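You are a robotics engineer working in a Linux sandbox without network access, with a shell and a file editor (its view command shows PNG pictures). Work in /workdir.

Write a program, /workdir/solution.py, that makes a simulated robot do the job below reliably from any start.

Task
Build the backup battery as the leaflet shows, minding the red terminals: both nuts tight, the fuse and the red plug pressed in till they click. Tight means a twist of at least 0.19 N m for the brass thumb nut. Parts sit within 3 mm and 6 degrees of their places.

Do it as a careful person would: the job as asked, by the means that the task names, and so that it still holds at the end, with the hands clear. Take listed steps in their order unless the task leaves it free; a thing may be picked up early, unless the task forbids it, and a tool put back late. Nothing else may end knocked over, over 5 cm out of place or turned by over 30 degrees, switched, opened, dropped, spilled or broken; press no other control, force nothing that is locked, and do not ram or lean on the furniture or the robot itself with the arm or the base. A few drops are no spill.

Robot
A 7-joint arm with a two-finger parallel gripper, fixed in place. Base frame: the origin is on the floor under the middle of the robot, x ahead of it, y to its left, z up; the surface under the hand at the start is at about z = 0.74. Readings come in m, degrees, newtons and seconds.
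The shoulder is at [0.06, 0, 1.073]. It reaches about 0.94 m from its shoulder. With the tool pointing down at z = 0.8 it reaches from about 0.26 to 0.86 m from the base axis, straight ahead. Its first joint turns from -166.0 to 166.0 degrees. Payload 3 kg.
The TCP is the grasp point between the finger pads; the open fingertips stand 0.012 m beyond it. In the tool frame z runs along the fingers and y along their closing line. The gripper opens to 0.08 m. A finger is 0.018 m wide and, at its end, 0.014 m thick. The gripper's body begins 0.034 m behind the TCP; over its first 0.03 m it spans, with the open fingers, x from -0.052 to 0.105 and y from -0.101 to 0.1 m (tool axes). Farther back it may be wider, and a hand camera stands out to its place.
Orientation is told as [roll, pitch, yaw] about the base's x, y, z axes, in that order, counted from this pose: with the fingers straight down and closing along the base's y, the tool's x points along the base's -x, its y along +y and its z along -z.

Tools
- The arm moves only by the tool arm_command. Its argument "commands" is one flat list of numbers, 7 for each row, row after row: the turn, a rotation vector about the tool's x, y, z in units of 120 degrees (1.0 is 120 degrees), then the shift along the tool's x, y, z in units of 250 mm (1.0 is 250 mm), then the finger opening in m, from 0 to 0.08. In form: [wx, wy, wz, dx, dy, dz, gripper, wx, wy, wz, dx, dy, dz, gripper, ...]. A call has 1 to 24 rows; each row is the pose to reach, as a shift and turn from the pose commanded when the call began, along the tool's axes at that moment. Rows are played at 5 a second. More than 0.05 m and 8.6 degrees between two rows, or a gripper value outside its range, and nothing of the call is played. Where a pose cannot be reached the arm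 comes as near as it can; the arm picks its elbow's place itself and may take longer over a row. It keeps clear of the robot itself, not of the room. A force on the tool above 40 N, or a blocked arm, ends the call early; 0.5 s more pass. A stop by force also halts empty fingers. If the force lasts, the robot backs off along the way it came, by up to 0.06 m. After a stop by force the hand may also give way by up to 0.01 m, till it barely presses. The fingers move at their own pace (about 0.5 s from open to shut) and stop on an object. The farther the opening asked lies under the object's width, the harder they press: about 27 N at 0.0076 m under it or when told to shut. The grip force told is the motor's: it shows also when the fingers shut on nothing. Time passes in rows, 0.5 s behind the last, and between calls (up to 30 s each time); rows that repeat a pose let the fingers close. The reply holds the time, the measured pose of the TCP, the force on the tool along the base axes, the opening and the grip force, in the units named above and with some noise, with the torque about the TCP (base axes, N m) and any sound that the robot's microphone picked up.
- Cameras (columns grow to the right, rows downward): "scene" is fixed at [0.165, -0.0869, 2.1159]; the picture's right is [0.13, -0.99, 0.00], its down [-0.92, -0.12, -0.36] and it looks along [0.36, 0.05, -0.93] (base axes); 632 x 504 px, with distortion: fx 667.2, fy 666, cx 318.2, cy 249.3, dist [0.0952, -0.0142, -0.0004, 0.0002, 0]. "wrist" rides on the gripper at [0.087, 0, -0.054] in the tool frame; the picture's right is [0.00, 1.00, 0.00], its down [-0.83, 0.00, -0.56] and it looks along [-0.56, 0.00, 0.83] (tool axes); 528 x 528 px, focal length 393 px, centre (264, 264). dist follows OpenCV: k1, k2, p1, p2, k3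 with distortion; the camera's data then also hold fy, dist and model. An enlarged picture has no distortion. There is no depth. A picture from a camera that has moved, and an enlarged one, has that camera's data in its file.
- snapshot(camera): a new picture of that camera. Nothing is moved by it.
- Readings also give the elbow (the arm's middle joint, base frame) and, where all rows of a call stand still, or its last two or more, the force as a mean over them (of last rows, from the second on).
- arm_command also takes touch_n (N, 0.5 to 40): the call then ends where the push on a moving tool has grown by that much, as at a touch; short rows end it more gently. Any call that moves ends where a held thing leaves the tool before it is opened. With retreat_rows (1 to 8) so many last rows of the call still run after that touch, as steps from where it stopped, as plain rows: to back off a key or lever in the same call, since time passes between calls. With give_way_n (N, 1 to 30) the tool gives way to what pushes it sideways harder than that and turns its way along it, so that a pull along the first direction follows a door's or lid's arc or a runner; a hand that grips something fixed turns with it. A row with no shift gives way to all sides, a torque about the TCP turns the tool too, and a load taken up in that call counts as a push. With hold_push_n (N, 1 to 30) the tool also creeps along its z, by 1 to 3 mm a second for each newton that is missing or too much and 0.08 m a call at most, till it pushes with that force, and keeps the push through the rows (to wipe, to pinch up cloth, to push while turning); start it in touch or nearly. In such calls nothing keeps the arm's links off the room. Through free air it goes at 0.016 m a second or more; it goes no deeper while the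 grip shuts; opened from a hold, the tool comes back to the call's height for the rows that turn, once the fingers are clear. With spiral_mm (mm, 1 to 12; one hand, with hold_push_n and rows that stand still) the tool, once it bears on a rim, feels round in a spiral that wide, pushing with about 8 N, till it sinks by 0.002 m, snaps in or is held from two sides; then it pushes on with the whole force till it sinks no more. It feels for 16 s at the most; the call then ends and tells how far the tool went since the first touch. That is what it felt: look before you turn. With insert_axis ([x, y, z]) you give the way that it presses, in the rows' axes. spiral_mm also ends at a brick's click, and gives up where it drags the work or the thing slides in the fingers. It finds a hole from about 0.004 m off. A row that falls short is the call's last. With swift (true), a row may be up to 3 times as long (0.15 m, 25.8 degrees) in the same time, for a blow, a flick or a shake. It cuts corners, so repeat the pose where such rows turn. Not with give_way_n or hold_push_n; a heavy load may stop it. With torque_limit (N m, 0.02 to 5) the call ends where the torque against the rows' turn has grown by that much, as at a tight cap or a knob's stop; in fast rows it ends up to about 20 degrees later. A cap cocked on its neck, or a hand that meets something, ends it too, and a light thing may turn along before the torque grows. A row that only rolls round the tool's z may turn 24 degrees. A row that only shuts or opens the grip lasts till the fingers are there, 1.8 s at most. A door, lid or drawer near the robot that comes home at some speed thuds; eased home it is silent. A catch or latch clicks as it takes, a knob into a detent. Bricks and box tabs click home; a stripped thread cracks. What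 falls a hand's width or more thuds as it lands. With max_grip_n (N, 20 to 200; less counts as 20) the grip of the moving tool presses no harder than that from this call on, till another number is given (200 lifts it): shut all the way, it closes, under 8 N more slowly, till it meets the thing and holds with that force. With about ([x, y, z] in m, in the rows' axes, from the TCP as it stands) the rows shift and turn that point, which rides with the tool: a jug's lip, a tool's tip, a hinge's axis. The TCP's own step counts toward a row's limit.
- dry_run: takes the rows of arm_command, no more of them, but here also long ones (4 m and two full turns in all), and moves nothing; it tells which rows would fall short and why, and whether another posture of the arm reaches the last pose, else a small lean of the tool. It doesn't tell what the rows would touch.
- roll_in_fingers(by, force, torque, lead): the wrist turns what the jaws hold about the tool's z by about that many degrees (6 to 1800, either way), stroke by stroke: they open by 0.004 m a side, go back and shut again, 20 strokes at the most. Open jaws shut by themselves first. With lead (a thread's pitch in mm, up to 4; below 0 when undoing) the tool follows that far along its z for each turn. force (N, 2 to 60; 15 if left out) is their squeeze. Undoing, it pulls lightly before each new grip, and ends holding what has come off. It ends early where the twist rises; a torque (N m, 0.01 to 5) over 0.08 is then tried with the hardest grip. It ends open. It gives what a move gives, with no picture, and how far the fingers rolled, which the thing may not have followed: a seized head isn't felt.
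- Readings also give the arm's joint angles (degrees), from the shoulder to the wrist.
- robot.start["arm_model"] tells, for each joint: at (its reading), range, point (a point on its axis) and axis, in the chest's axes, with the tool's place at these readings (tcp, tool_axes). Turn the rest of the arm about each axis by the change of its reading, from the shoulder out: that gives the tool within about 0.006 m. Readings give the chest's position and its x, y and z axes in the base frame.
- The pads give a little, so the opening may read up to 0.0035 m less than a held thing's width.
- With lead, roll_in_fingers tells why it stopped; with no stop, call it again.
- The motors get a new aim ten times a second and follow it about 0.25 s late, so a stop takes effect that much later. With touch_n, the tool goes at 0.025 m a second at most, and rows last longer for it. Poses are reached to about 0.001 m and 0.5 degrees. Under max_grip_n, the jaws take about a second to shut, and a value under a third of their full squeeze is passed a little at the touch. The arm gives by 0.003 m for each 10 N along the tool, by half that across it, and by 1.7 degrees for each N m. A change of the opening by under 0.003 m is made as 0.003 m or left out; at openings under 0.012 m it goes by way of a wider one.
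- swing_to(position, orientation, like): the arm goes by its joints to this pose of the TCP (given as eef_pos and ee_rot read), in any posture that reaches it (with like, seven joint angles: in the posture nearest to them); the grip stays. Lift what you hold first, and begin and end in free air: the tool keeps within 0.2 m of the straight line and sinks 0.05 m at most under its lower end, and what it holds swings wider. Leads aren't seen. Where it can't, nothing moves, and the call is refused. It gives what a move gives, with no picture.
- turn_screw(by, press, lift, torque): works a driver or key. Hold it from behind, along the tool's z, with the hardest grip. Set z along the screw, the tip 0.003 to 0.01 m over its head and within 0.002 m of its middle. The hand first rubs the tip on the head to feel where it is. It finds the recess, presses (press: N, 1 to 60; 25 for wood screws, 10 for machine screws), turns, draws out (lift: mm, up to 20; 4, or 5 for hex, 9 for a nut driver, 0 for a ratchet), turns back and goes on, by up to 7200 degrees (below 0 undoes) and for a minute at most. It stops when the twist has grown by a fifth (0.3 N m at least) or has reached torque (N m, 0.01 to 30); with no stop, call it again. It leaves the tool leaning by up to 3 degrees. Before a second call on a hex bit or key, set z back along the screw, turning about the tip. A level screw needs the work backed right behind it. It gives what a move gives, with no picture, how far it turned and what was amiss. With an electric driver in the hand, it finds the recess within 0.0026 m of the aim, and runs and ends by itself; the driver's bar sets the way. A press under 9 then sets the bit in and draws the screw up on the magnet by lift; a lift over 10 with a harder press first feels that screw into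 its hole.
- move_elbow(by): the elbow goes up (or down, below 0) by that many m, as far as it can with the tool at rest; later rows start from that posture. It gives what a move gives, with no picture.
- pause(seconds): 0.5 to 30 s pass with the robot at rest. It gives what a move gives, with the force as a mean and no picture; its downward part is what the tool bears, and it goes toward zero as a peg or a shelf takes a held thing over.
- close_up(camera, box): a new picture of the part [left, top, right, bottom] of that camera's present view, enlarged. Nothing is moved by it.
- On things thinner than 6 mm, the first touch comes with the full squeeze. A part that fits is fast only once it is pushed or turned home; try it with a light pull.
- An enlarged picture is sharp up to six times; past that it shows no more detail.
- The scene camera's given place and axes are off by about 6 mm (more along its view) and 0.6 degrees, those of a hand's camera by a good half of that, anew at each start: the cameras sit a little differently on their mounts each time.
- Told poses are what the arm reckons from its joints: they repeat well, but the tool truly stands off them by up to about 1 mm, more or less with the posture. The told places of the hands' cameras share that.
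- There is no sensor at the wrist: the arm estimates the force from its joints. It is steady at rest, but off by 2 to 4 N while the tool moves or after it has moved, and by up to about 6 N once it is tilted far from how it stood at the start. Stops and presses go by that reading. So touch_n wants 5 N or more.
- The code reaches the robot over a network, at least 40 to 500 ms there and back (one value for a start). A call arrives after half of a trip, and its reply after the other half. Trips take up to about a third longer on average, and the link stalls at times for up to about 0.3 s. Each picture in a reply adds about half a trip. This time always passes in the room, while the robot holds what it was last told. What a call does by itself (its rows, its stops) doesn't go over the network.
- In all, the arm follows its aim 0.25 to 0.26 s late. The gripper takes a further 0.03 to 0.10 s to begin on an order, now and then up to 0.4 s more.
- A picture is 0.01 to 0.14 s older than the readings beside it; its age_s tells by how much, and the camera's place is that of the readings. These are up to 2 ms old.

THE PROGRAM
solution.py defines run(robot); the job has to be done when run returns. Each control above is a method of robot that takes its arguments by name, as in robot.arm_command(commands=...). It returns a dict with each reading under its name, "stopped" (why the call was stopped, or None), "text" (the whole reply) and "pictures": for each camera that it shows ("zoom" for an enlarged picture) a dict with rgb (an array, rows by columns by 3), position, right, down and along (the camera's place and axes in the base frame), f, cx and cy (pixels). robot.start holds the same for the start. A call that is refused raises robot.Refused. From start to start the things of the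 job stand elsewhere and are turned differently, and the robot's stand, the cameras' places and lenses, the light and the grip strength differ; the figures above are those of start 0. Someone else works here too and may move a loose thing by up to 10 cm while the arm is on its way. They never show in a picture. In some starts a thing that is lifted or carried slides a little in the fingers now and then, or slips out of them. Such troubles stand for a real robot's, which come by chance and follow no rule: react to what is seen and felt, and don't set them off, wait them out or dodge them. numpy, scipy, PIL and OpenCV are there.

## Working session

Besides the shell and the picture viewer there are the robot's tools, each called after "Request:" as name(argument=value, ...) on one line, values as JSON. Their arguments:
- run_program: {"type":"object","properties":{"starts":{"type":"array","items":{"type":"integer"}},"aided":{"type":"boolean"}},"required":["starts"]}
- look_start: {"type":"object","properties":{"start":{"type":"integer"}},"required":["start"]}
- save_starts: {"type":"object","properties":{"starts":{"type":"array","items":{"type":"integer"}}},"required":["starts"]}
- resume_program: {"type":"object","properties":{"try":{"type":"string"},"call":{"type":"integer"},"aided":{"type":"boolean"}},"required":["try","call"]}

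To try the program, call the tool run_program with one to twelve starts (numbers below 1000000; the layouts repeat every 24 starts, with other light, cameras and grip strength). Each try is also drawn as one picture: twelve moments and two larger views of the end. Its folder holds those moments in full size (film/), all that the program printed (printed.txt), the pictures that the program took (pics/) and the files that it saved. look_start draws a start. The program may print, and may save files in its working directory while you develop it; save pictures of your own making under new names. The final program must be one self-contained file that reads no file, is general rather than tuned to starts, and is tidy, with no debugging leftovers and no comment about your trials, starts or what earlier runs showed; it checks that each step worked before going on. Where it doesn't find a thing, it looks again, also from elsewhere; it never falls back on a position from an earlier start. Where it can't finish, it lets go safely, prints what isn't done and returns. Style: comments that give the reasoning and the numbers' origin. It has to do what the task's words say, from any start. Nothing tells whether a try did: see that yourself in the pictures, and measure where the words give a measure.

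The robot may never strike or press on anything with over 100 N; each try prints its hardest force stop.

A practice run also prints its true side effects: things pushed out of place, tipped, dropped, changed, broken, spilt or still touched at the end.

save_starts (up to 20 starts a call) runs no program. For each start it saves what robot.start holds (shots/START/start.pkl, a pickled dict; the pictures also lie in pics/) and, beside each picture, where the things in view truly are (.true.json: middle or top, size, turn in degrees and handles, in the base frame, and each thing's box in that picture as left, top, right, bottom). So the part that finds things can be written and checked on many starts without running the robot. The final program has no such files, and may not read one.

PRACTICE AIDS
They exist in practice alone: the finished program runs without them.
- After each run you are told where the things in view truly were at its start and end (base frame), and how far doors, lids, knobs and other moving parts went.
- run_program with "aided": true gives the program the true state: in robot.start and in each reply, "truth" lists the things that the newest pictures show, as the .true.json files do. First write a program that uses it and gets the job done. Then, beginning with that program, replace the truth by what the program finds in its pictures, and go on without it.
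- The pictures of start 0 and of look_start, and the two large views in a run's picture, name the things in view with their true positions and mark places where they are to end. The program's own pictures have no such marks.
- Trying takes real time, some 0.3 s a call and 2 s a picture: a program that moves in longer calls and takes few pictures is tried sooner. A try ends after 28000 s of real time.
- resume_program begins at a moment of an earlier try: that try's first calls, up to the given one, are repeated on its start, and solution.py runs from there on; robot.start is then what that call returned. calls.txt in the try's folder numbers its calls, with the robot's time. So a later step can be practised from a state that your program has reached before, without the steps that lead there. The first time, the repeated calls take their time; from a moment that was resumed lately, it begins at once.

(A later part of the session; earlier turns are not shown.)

```bash
cd /workdir && ls && wc -l src/*.py exp/*.py
```

```text
build.py
exp
mont.py
pics
runs
shots
solution.py
src
src_v1
src_v2
start0
tmp
    98 src/a_geom.py
    77 src/b_kin.py
    29 src/c0_colours.py
   197 src/c1_shape.py
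    68 src/c2_parts.py
   229 src/d_view.py
   193 src/e_search.py
   128 src/f_hand.py
    80 src/g_arm.py
   367 src/h_bench.py
   188 src/i_plan.py
   339 src/j_job.py
    39 exp/base0.py
    32 exp/base1.py
    34 exp/colourdata.py
    15 exp/colourdata_main.py
    23 exp/dev.py
    53 exp/devrun.py
    23 exp/dimfit.py
    42 exp/dims.py
     3 exp/ed.py
    22 exp/fitcol.py
    55 exp/fitdims.py
     8 exp/full.py
    62 exp/hooks.py
    25 exp/label.py
     6 exp/load.py
    22 exp/ortho.py
    26 exp/plansim.py
     4 exp/plansim_main.py
    32 exp/replay.py
     5 exp/replay_main.py
    29 exp/runpics.py
  2553 total
```

```bash
cd /workdir && cat src/j_job.py
```

```text
# ---------------------------------------------------------------- the job

class Job:
    TRIES = 14  # grips and setbacks for one part
    # Where a part is aimed at, try after try (mm): the seats leave 0.5 to 1 mm a side, and chamfers as much again.
    AIMS = [(0, 0), (0, 0), (0.9, 0), (-0.9, 0), (0, 1.1), (0, -1.1)]

    def __init__(self, robot):
        self.arm = Arm(robot)
        self.bench = Bench(self.arm)
        self.planner = Planner(self.bench)
        self.done = 0  # the number of the last seat whose step is finished

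    # ---- taking and leaving

    def take(self, part, grip):
        """Hover over the part, look, go down, grip it and lift it."""
        arm, bench = self.arm, self.bench
        G, width = grip.poses[0], grip.widths[0]
        tool, station = part.T @ G, Station(bench, part, part.T, grip)
        arm.set_jaws(max(width + 14 * MM, 0.05))
        bench.travel(pose(p=way_up(tool) * HOVER) @ tool, station.postures[0])
        bench.inspect(part)
        tool = part.T @ G
        if np.isinf(Station(bench, part, part.T, grip, room=0.5 * MM).costs[0]) or gap(arm.T, tool)[1] > 20:
            raise Setback(f"the {part.name} lies otherwise than it seemed")
        way = way_up(tool)
        openings = [ajar(width) + extra * MM for extra in (0, 3, 6, 10)]
        gaps = [clearance(tool, hand(o), bench.obstacles(part)[1:], way * HOVER, 3 * MM)[0] for o in openings]
        arm.set_jaws(max(o for o, g in zip(openings, gaps) if g >= gaps[0] - 0.1 * MM))
        bench.go(pose(p=way * 0.04) @ tool)
        if part not in bench.trusted and not bench.outlined(part, bench.look(part.corners, wide=False)):
            bench.trusted.append(part)
            bench.go(pose(p=way * HOVER) @ tool)
            raise Setback(f"the {part.name} seems to have been moved")
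        if not (arm.feel(pose(p=way * 0.006) @ tool) and arm.feel(tool)):
            arm.move(pose(p=way * HOVER) @ tool)
            raise Setback(f"the fingers met something on the way to the {part.name}")
        if min(finger.lift for finger in fingers(tool, width)) < 0.9 * MM:  # a thin part: bear on the table
            arm.move(shift(z=-1.8 * MM) @ tool)
        arm.set_jaws(0)
        if not max(0.5 * MM, 0.5 * width - 2 * MM) < arm.opening < width + 2 * MM:
            arm.set_jaws(ajar(max(width, arm.opening)))
            arm.move(pose(p=way * HOVER) @ tool)
            raise Setback(f"the grip on the {part.name} failed")
        bench.hold(part, inv(G), min(width, arm.opening + 2 * MM))
        arm.feel(shift(z=0.02) @ tool)
        bench.check_hold()
        bench.go(pose(p=way * HOVER) @ tool)
        bench.sight_load(bench.look(bench.load().corners, wide=False))

    def let_go(self):
        arm, bench = self.arm, self.bench
        bench.check_hold()
        part = bench.release()
        arm.set_jaws(ajar(bench.width))
        tool, way = arm.aim, way_up(arm.aim)
        arm.feel(pose(p=way * 0.025) @ tool)
        bench.go(pose(p=way * HOVER) @ tool)
        return part

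    def carry_to(self, station):
        """Bring the load over the station and see that, as it is held by then, the hand has room there."""
        bench = self.bench
        bench.travel(shift(z=station.rise) @ station.T @ inv(bench.in_hand), station.postures[0])
        views = bench.look(np.vstack([bench.load().corners, bench.held.at(station.T).corners]))
        bench.sight_load(views)
        bench.check_around(views[0])
        if not self.planner.recheck(station):
            raise Setback(f"the {bench.held.name} has shifted in the fingers")
        return views

    def put_down(self, station):
        self.carry_to(station)
        tool = station.T @ inv(self.bench.in_hand)
        self.bench.go(shift(z=0.035) @ tool)
        if self.arm.feel(shift(z=0.004) @ tool):
            self.arm.feel(tool)
        self.let_go()

    # ---- putting a part in

    def insert(self, station):
        """Lower the load into its seat and let go. Returns the part, or None if it won't go in."""
        arm, bench, seat, stop = self.arm, self.bench, station.seat, station.stop

        def goal(up, x=0.0, y=0.0):
            return nearest_twin(seat.name, seat_pose(seat, bench.built) @ shift(x, y, up), station.T)

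        def tool(*place):
            return goal(*place) @ inv(bench.in_hand)

        def lower(*places):
            """Tells whether the tool came within 2.5 mm of the last place's height."""
            arm.feel(*(tool(*place) for place in places))
            bench.check_hold()
            return (arm.T - tool(*places[-1]))[2, 3] < 2.5 * MM

        def sight():
            views = bench.look(np.vstack([bench.load().corners, bench.held.at(goal(seat.gate)).corners]))
            bench.sight_load(views)
            bench.sight_battery(views, seat.on)

        if bench.sight_battery(self.carry_to(station), seat.on) < 0.2:
            bench.recover(bench.built[0])
            raise Setback("the battery isn't where it was")
        past = (PILLAR_TOP - FLOOR - 10) * MM
        by_pillar = [(past + 0.06, seat.aside), (past, seat.aside), (past - 0.03, seat.aside / 3)]
        arm.snapped = False
        if lower(*by_pillar * bool(seat.aside), (seat.gate + 0.012,)):
            for x, y in np.array(self.AIMS) * MM:
                sight()
                for _ in range(4):  # the arm lands better after a move than it corrects at rest
                    lower((seat.gate + 0.005, x, y))
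                    lower((seat.gate + 0.0015, x, y))
                    if np.linalg.norm((bench.load().T - goal(0, x, y))[:2, 3]) < 0.3 * MM:
                        break
                if (lower((max(seat.gate - 0.005, stop), x, y))
                        and (seat.gate < 0.02 or lower((stop + 0.005,))) and lower((stop,))):
                    if seat.gate < 0.02:  # a small part may have swivelled in the fingers instead of going in
                        bench.sight_load(bench.look(bench.load().corners, wide=False))
                    if self.sits(bench.load(), seat, stop):
                        part = self.let_go()
                        part.T = shift(z=seat.stop - stop) @ part.T
                        return part
                bench.go(shift(z=max(0, (goal(seat.gate + 0.008) - bench.load().T)[2, 3])) @ arm.T)
        bench.go(shift(z=(goal(station.rise + stop) - bench.load().T)[2, 3]) @ arm.T)

    def sits(self, part, seat, stop=0.0):
        """Whether the part is in its seat, or at most stop over it, well within the task's 3 mm and 6 degrees."""
        local = inv(seat_pose(seat, self.bench.built)) @ part.T
        skew = angle_between(local[:3, 2], UP) if part.name == "nut" else gap(np.eye(4), nearest_twin(part.name, local, np.eye(4)))[1]
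        return np.linalg.norm(local[:2, 3]) < 2.6 * MM and -3 * MM < local[2, 3] < stop + 2.6 * MM and skew < 4.5

    def verify(self, part, seat, stop=0.0):
        """See that the part sits, from where the hand is or else from other sides."""
        bench, views, left = self.bench, [], part.T
        for attempt in range(3):
            if attempt:
                bench.vantage(part.middle, 0.22, views)
            views = bench.look(part.corners)
            part.T = left
            edges = adjust([part], views, bench.things, (2, 1), (2, 2, 2, 1.5, 1.5, 2))
            bench.sight_battery(views, seat.on)
            edges = adjust([part], views, bench.things, (1, 0.5), (1, 1, 1, 1, 1, 1))
            bench.paint(views, part)
            orient(part, views)
            if edges > 0.4 and bench.shows(part, views)[0] > 0.1 and self.sits(part, seat, stop):
                part.T = nearest_twin(part.name, part.T, seat_pose(seat, bench.built))
                return True
        part.T = left
        return False

    def place(self, seat):
        """Get a part into the seat, by way of the table where no one grip does for both ends of the way."""
        bench, planner = self.bench, self.planner
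        station, regrip, asides = None, False, [7, -7, 0]
        for _ in range(self.TRIES):
            try:
                if not bench.held:
                    parts = [part for part in bench.named(seat.name) if part not in bench.built]
                    if not parts and not asides:
                        break
                    if not parts:
                        views = bench.sweep(asides.pop())
                        bench.paint(views)
                        bench.take_stock(views)
                        continue
                    part, grip, station = planner.plan(parts, seat)
                    self.take(part, grip)
                    regrip = False
                regrip |= bench.load_edges < 0.3  # there is no telling how it is held
                station = not regrip and station and planner.recheck(station) or planner.replan(seat, regrip)
                if not station.seat:
                    self.put_down(station)
                    continue
                part = self.insert(station)
                regrip = True
                if not part:
                    raise Setback("it won't go in")
                if not self.verify(part, station.seat, seat.stop):
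                    bench.recover(part)
                    raise Setback("it doesn't sit right")
                if station.seat is seat:
                    bench.built.append(part)
                    return part
            except Setback as setback:
                print(f"{seat.label}: {setback}")
                station = None
        raise Setback(f"{seat.label} isn't in its place")

    # ---- making a part fast

    def hover_over(self, part, turns, height):
        """Go over the part with the tool upright, where it can roll through the turns (degrees from
        the frame's y to the closing line) at this height over the part's foot. Returns the tool's axes at 0."""
        bench, kin = self.bench, self.arm.kin
        choices = []
        for half in (0, 180):
            R = rz(heading(bench.built[0].T[:3, 0]) + half) @ DOWN
            tools = np.array([pose(rz(a) @ R, part.T[:3, 3] + (height + up) * UP) for up in (0.04, 0) for a in turns])
            q = kin.postures(tools[0])[0][0]
            postures, reached = kin.solve(tools, q)
            room = clearance(tools, hand(0.03), bench.obstacles(*bench.built)).min()
            if reached.all() and room > 2 * MM:
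                choices.append((min(kin.room(postures).min(), 30) + room / MM - np.abs(q - self.arm.q).max() / 30, R, q))
        if not choices:
            raise Setback(f"the hand can't stand upright over the {part.name}")
        _, R, q = max(choices, key=lambda choice: choice[0])
        bench.travel(pose(rz(turns[0]) @ R, part.T[:3, 3] + (height + 0.04) * UP), q)
        return R

    def screw(self, nut, seat):
        """Run the nut down and tighten it. The strokes keep within 35 degrees of the frame's y, where the
        fingers clear the sockets, and their tips stay 8 mm over the nut's foot, above the terminals' caps."""
        arm, bench = self.arm, self.bench
        free, high, low = 30 * MM, (8 + TIP) * MM, (3 + TIP) * MM

        def tool(angle, height):
            return pose(rz(angle) @ R, nut.T[:3, 3] + height * UP)

        def sight():
            """Follow the nut, and the battery that the strokes drag along. Returns the way left to go."""
            views, before = bench.look(nut.corners, wide=False), nut.T
            if adjust([nut], views, bench.things, (3, 1.5, 0.8, 0.5), (0.5, 0.5, 0.01, 1.5, 1.5, 3)) < 0.35:
                nut.T = before
                raise Setback("the nut can't be made out")
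            after, nut.T = nut.T, before
            bench.shift_battery(shift(*(after - before)[:2, 3]) @ bench.built[0].T)
            nut.T = after
            return (nut.T - seat_pose(seat, bench.built))[2, 3]

        arm.set_jaws(free)
        R = self.hover_over(nut, (35, -35), high)
        bench.sight_battery(bench.look(nut.corners))
        left, stalls = sight(), 0
        if not (arm.feel(tool(35, high + 0.012)) and arm.feel(tool(35, high))):
            raise Setback("the fingers met something on the way to the nut")
        while left > 0.6 * MM:
            for _ in range(min(6, int(left / MM / LEAD * 360 / 70) + 1)):
                # Rows of 23 degrees, and a rest at each end because the arm lags behind the jaws.
                bench.go(tool(35, high))
                if stalls:  # the thread hasn't caught: bear on it with some 5 N
                    arm.set_jaws(0)
                    arm.move(tool(35, high - 1.5 * MM))
                if not arm.roll([0, 0, 23, 46, 70, 70, 70, 70, 46, 23, 0], [0] * 7 + [free] * 4):
                    raise Setback(f"a stroke was stopped: {arm.state['stopped']}")
                nut.T = shift(z=-LEAD * MM * 70 / 360) @ nut.T
            before, left = left, sight()
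            stalls = stalls + 1 if before - left < 0.35 * MM else 0
            if stalls and left < 1.6 * MM:
                break
            if stalls > 2:
                raise Setback("the nut doesn't run down")
        # The pads hold best with the whole knurl between them; that low, they have to keep to the side
        # away from the cap. The twist is felt to about 0.1 N m only, so it has to pass 0.22 N m in four of
        # five strokes, and each of them goes on while the pads slip, which they do at about 0.3 N m.
        start, tight = 30 * (seat.T[0, 3] < 0), []
        while sum(tight[-5:]) < 4:
            if len(tight) == 32:
                raise Setback("the nut doesn't get tight")
            bench.go(tool(start, high))
            if len(tight) % 4 == 0:
                sight()
            arm.feel(tool(start, low))
            arm.set_jaws(0)
            tight.append(not arm.roll(range(5, 31, 5), torque_limit=0.22))
            if tight[-1]:
                arm.roll(np.linspace(0, gap(arm.T, tool(start - 30, low))[1], 5)[1:])
            arm.set_jaws(free)
        arm.feel(shift(z=0.025) @ arm.aim)

    def press(self, part):
        """Press with the shut fingertips, 1.5 mm (5 N) more at a time, till the catch is heard. Catches take
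        25 N at the most, so one that has borne 31 N in silence was home already."""
        arm = self.arm
        top = part.shape.corners[:, 2].max() + TIP * MM
        arm.set_jaws(0)
        tool = pose(self.hover_over(part, (0,), top), part.T[:3, 3] + top * UP)
        arm.feel(shift(z=0.012) @ tool)
        arm.feel(shift(z=0.003) @ tool)
        unloaded = arm.state["wrist_force"][2]
        for depth in np.arange(0, 20, 1.5) * MM:
            if not arm.move(shift(z=-depth) @ tool) or arm.snapped or arm.state["wrist_force"][2] - unloaded > 31:
                break
        part.T = shift(z=(arm.T - tool)[2, 3]) @ part.T
        self.bench.go(shift(z=0.05) @ tool)
        arm.set_jaws(0.05)

    def fasten(self, part, seat):
        for _ in range(3):
            try:
                if part.name == "nut":
                    self.screw(part, seat)
                elif not self.arm.snapped:
                    self.press(part)
                if self.verify(part, seat):
                    return
                self.arm.snapped = False
            except Setback as setback:
                print(f"{seat.label}: {setback}")
                self.arm.set_jaws(0.032)
                self.arm.move(shift(z=0.04) @ self.arm.T)
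        raise Setback(f"{seat.label} isn't fast")

    # ---- from first to last

    def build(self):
        self.bench.survey()
        for seat in SEATS[1:]:
            part = self.place(seat)
            if seat.stop:
                self.fasten(part, seat)
            self.done += 1

    def withdraw(self):
        """Put down what is still held, if need be by lowering it till it touches, and take the hand away."""
        arm, bench = self.arm, self.bench
        if bench.held:
            try:
                self.put_down(self.planner.replan(SEATS[self.done + 1], regrip=True))
            except Setback:
                if bench.held:
                    arm.feel(shift(z=-bench.load().lift) @ arm.T)
                    self.let_go()
        arm.move(*bench.loft(arm.T, arm.q, 0.28)[:2])


def run(robot):
    job = Job(robot)
    for stage in (job.build, job.withdraw):
        try:
            stage()
        except Setback as setback:
            print(f"Given up: {setback}.")
    missing = [seat.label for seat in SEATS[job.done + 1:]]
    print(f"Not done: {', '.join(missing)}." if missing else "The battery is built.")
```

```bash
cd /workdir && cat exp/devrun.py exp/hooks.py exp/full.py build.py exp/ed.py exp/load.py exp/runpics.py exp/dev.py
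```

```text
import os,pickle,time,sys,traceback,copy
exec(open('/workdir/exp/dev.py').read())
np.set_printoptions(precision=2,suppress=True,linewidth=170)
START=os.getcwd().split('start')[-1]
LOG=open('log.txt','w');T0=time.time();J=[None];NV=[0]
def log(*a): print(f'[{J[0].arm.robot.n if J[0] else 0:4d} {J[0].arm.state["t"] if J[0] else 0:6.1f}]',*a,file=LOG,flush=True)
_print=print
def print(*a,**k):
    if not k: log('PRINT',*a)
    _print(*a,**k)
class Counting:
    def __init__(s,r,start=None,n=0): s.r=r;s.start=start or r.start;s.n=n;s.Refused=r.Refused;s.truth=s.start.get('truth')
    def __getattr__(s,k):
        def f(**a):
            s.n+=1;r=getattr(s.r,k)(**a)
            if r.get('truth'): s.truth=r['truth']
            extra=[l for l in r['text'].split('\n') if l.split(':')[0] not in KNOWN] if k not in('snapshot','close_up') else []
            if r.get('stopped') or extra: log('   !',k,str(r.get('stopped'))[:60],'F',r.get('wrist_force'),'g',r.get('opening'),r.get('heard'),[e for e in extra if not e.startswith('stopped')])
            return r
        return f
KNOWN={'t','eef_pos','ee_rot','wrist_force','mean force','torque','opening','grip_force','joint angles','elbow','chest position','chest axes',"joints allow a turn about the tool's z of",'truth'}
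def six(D): return f'{D[:3,3]*1e3}mm {np.degrees(rotvec_of(D[:3,:3]))}deg'
def after(cls,name):
    def deco(f):
        old=getattr(cls,name)
        def new(self,*a,**k):
            pre=f(self,*a,**k)
            if pre is not None: next(pre)
            r=old(self,*a,**k)
            if pre is not None:
                try: pre.send(r)
                except StopIteration: pass
            return r
        setattr(cls,name,new)
    return deco
def save(views,things,others,tag):
    NV[0]+=1;n=f'v{J[0].arm.robot.n:04d}_{tag}'
    cv2.imwrite(n+'.jpg',np.hstack([draw(v,things,others) for v in views[:2]])[...,::-1])
def pic(v): return dict(rgb=v.rgb,position=v.told[:3,3],right=v.told[:3,0],down=v.told[:3,1],along=v.told[:3,2],f=v.f,cx=v.middle[0],cy=v.middle[1])
def checkpoint(job,tag):
    b=job.bench
    pickle.dump(dict(n=job.arm.robot.n,start=job.arm.robot.start,mount=b.optics.mount,white=b.optics.white,margin=b.margin,
      things=[(t.name,t.T,t.shape.size,[(pic(v),[c.T for c in v.cover[:2]]) for v in t.views[:3]] if t not in b.built else []) for t in b.things],built=[b.things.index(t) for t in b.built],asked=job.arm.asked,aim=job.arm.aim),open(f'cp_{tag}.pkl','wb'))
    log('checkpoint',tag,'real',round(time.time()-T0))
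def restore(robot,path):
    c=pickle.load(open(path,'rb'));job=Job(Counting(robot,c['start'],c['n']));b=job.bench;J[0]=job
    b.optics.mount,b.optics.white,b.margin=c['mount'],c['white'],c['margin']
    for name,T,size,views in c['things']:
        b.things.append(Thing(name,SHAPES.get(name) or Shape([block("table",0,29,size[0]/MM,60,0,305)]),T))
        b.things[-1].views=[View(p,b.optics,[Thing('finger',FINGER,T) for T in cov]) for p,cov in views]
    b.built=[b.things[k] for k in c['built']];job.arm.asked=c['asked']
    if robot.start is not c['start']: job.arm.call('pause',c['aim'],seconds=.5)
    return job
@after(Planner,'plan')
def _(s,parts,seat):
    t=time.time();part,g,st=yield
    A=part.T@g.poses[0];B=st.T@g.poses[0]
    log('plan',seat.label,'at',part.middle,'w',g.widths[0]*1e3,'tcp',g.poses[0][:3,3]*1e3,'lean %.0f>%.0f'%(angle_between(A[:3,2],-UP),angle_between(B[:3,2],-UP)),'seat' if st.seat else f'table {st.T[:3,3]}','%.1fs'%(time.time()-t))
@after(Planner,'replan')
def _(s,seat,regrip):
    st=yield
    log('replan',regrip,'seat' if st.seat else f'table {st.T[:3,3]}')
LAST={}
@after(Bench,'locate')
def _(s,*a,**k):
    LAST['locate']=yield
_adjust=adjust
def adjust(*a,**k):
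    LAST['adjust']=r=_adjust(*a,**k);return r
@after(Bench,'shows')
def _(s,*a):
    LAST['shows']=yield
@after(Bench,'look')
def _(s,*a,**k):
    LAST['views']=yield
@after(Bench,'inspect')
def _(s,part):
    old=part.T;yield
    log('  inspect',np.array(LAST['locate']),six(inv(old)@part.T),'lift %.1f tilt %.0f'%(part.lift*1e3,angle_between(part.T[:3,2],UP)));save(part.views,[part],s.things,'insp')
@after(Bench,'sight_load')
def _(s,views):
    old=s.in_hand;yield
    log('  load %.2f'%s.load_edges,six(inv(old)@s.in_hand),'g',s.arm.opening,s.arm.state['grip_force'])
    if len(views)==1: save(views,[s.load()],s.things,'load')
@after(Bench,'sight_battery')
def _(s,views,closely=()):
    old=s.built[0].T;e=yield
    log('  battery %.2f'%e,six(inv(old)@s.built[0].T));save(views,s.built+views[0].cover[2:],s.things,'bat')
@after(Bench,'recover')
def _(s,thing):
    old=thing.middle;log('  recover',thing.name,old,'shows',LAST.get('shows'))
    if 'views' in LAST: save(LAST['views'],[t for t in s.things if t.name!='leaflet'],s.things,'lost')
    yield
    log('  found',thing.middle,np.array(LAST['locate']),'lift %.1f tilt %.0f'%(thing.lift*1e3,angle_between(thing.T[:3,2],UP)))
    if thing.views: save(thing.views,[thing],s.things,'found')
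@after(Job,'sits')
def _(s,part,seat,stop=0):
    r=yield
    if not r or part in s.bench.things: log('  sits' if r else '  SITS NOT',six(inv(seat_pose(seat,s.bench.built))@nearest_twin(part.name,part.T,seat_pose(seat,s.bench.built))))
@after(Job,'verify')
def _(s,part,seat,stop=0):
    r=yield
    log('VERIFY',seat.label,r,'%.2f'%LAST['adjust'],'%.2f'%LAST['shows'][0]);save(LAST['views'],[part],s.bench.things,'ver')
@after(Job,'place')
def _(s,seat):
    checkpoint(s,str(s.done));yield
@after(Arm,'roll')
def _(s,angles,jaws=None,**o):
    r=yield
    if o: log('   tight?',not r,s.state['torque'][2],s.state['wrist_force'])
@after(Bench,'survey')
def _(b):
    yield
    log('mount',six(b.optics.mount),'grip',b.arm.state['grip_force'])
    for t in b.things: log('   ',versus(t,[]))
_run=run
_Job=Job
def Job(robot):
    J[0]=_Job(robot if isinstance(robot,Counting) else Counting(robot));return J[0]
def run(robot):
    try: _run(robot)
    except Exception: log(traceback.format_exc());_print('CRASH',traceback.format_exc()[-300:])
    log('END real',round(time.time()-T0))
"""build.py            -> solution.py from src/
   build.py a.py b.py  -> the same, with development files appended"""
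import glob,sys
s=''.join(open(f).read() for f in sorted(glob.glob('/workdir/src/*.py')))
for f in sys.argv[1:]: s+='\n\n'+open(f).read()
compile(s,'solution.py','exec');open('/workdir/solution.py','w').write(s);print(s.count('\n'),'lines')
def sub(f,a,b,n=1):
    f=f if '/' in f else [g for g in __import__('glob').glob('/workdir/src/'+f+'_*.py')][0]
    s=open(f).read();assert s.count(a)>=1,(f,a);assert n==0 or s.count(a)==1,('many',f,a);open(f,'w').write(s.replace(a,b))
import glob,pickle,sys,os,time
sys.path.insert(0,'/workdir')
from mont import mont
def source(): return ''.join(open(f).read() for f in sorted(glob.glob('/workdir/src/*.py')))
for _f in sorted(glob.glob('/workdir/src/*.py')): exec(compile(open(_f).read(),_f,'exec'))
np.set_printoptions(precision=3,suppress=True,linewidth=160)
import json
from PIL import Image
def getpic(path):
    p=json.load(open(path.replace('.png','.json')));p['rgb']=np.array(Image.open(path).convert('RGB'));return p
def run_state(run,cp):
    c=pickle.load(open(f'/workdir/runs/{run}/cp_{cp}.pkl','rb'))
    o=Optics();o.mount,o.white=c['mount'],c['white']
    things=[Thing(n,SHAPES.get(n) or Shape([block("table",0,29,s[0]/MM,60,0,305)]),T) for n,T,s,v in c['things']]
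    st=c['start'];T0=pose(Rotation.from_euler("xyz",st["ee_rot"],degrees=True).as_matrix()@DOWN,st["eef_pos"])
    cam=inv(T0)@View(st['pictures']['wrist'],o).told
    return c,o,things,cam
def runview(run,name,o,cam,opening):
    v=View(getpic(f'/workdir/runs/{run}/pics/{name}.png'),o);T=v.told@inv(cam);v.cover=fingers(T,opening);return v,T
def six(D): return f'{D[:3,3]*1e3}mm {np.degrees(rotvec_of(D[:3,:3]))}deg'
class FakeRobot:
    Refused=RuntimeError
    def __init__(s,start): s.start=start
def offline_job(run,cp):
    c,o,things,cam=run_state(run,cp)
    job=Job(FakeRobot(c['start']));b=job.bench;b.optics.mount,b.optics.white,b.margin=o.mount,o.white,c['margin']
    b.things=things;b.built=[things[k] for k in c['built']]
    return job
def callpics(run):
    """call number -> picture name"""
    calls=[l.split() for l in open(f'/workdir/runs/{run}/calls.txt')]
    shots=[int(c[0]) for c in calls if c and c[-1] in('snapshot','close_up')]
    fs=sorted(glob.glob(f'/workdir/runs/{run}/pics/*.png'),key=lambda f:int(os.path.basename(f).split('_')[0]))
    fs=[os.path.basename(f)[:-4] for f in fs if 'scene' not in f]
    return dict(zip(shots[::-1],fs[::-1]))
TRUE={'battery frame':'frame','blue battery cell':'cell','green cell divider':'divider','orange cell link':'link','black battery lid':'lid','brass thumb nut':'nut','yellow fuse':'fuse','red isolator plug':'plug','link board':'rail','fuse block':'holder','lid rest':'stand'}
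def draw(view,things,others=(),scale=1):
    im=cv2.resize(view.rgb,None,fx=scale,fy=scale,interpolation=cv2.INTER_CUBIC)
    for th in things:
        o=Outline(th,view,.001,others,count=1500)
        if len(o.points):
            for u in o.uv*scale: im[int(u[1]):int(u[1])+scale,int(u[0]):int(u[0])+scale]=(0,255,0) if th.name!='divider' else (255,0,255)
    return im
def versus(th,truth):
    c=[t for t in truth if TRUE.get(t['name'])==th.name]
    tilt=angle_between(th.T[:3,2],UP)
    s=f"{th.name:7s} {th.middle.round(3)} yaw {heading(th.T[:3,0]):5.0f} tilt {tilt:4.0f} lift {th.lift*1e3:4.1f}"
    if c:
        t=min(c,key=lambda t:np.linalg.norm(th.middle-t['centre']))
        s+=f" | err {((th.middle-t['centre'])*1e3).round(1)} yaw {t['yaw']:.0f} tilt {t['tilt']}"
    return s
def draw_belief(view,th,others=(),scale=2,spread=.5):
    im=cv2.resize(view.rgb,None,fx=scale,fy=scale,interpolation=cv2.INTER_CUBIC)
    o=Outline(th,view,3*spread*MM,others)
    if len(o.points):
        w,b=o.match(np.zeros(len(o.points)),spread*MM)
        for u,x in zip(o.uv*scale,b): cv2.circle(im,(int(u[0]),int(u[1])),2,(0,int(255*x),int(255*(1-x))),-1)
    return im
```

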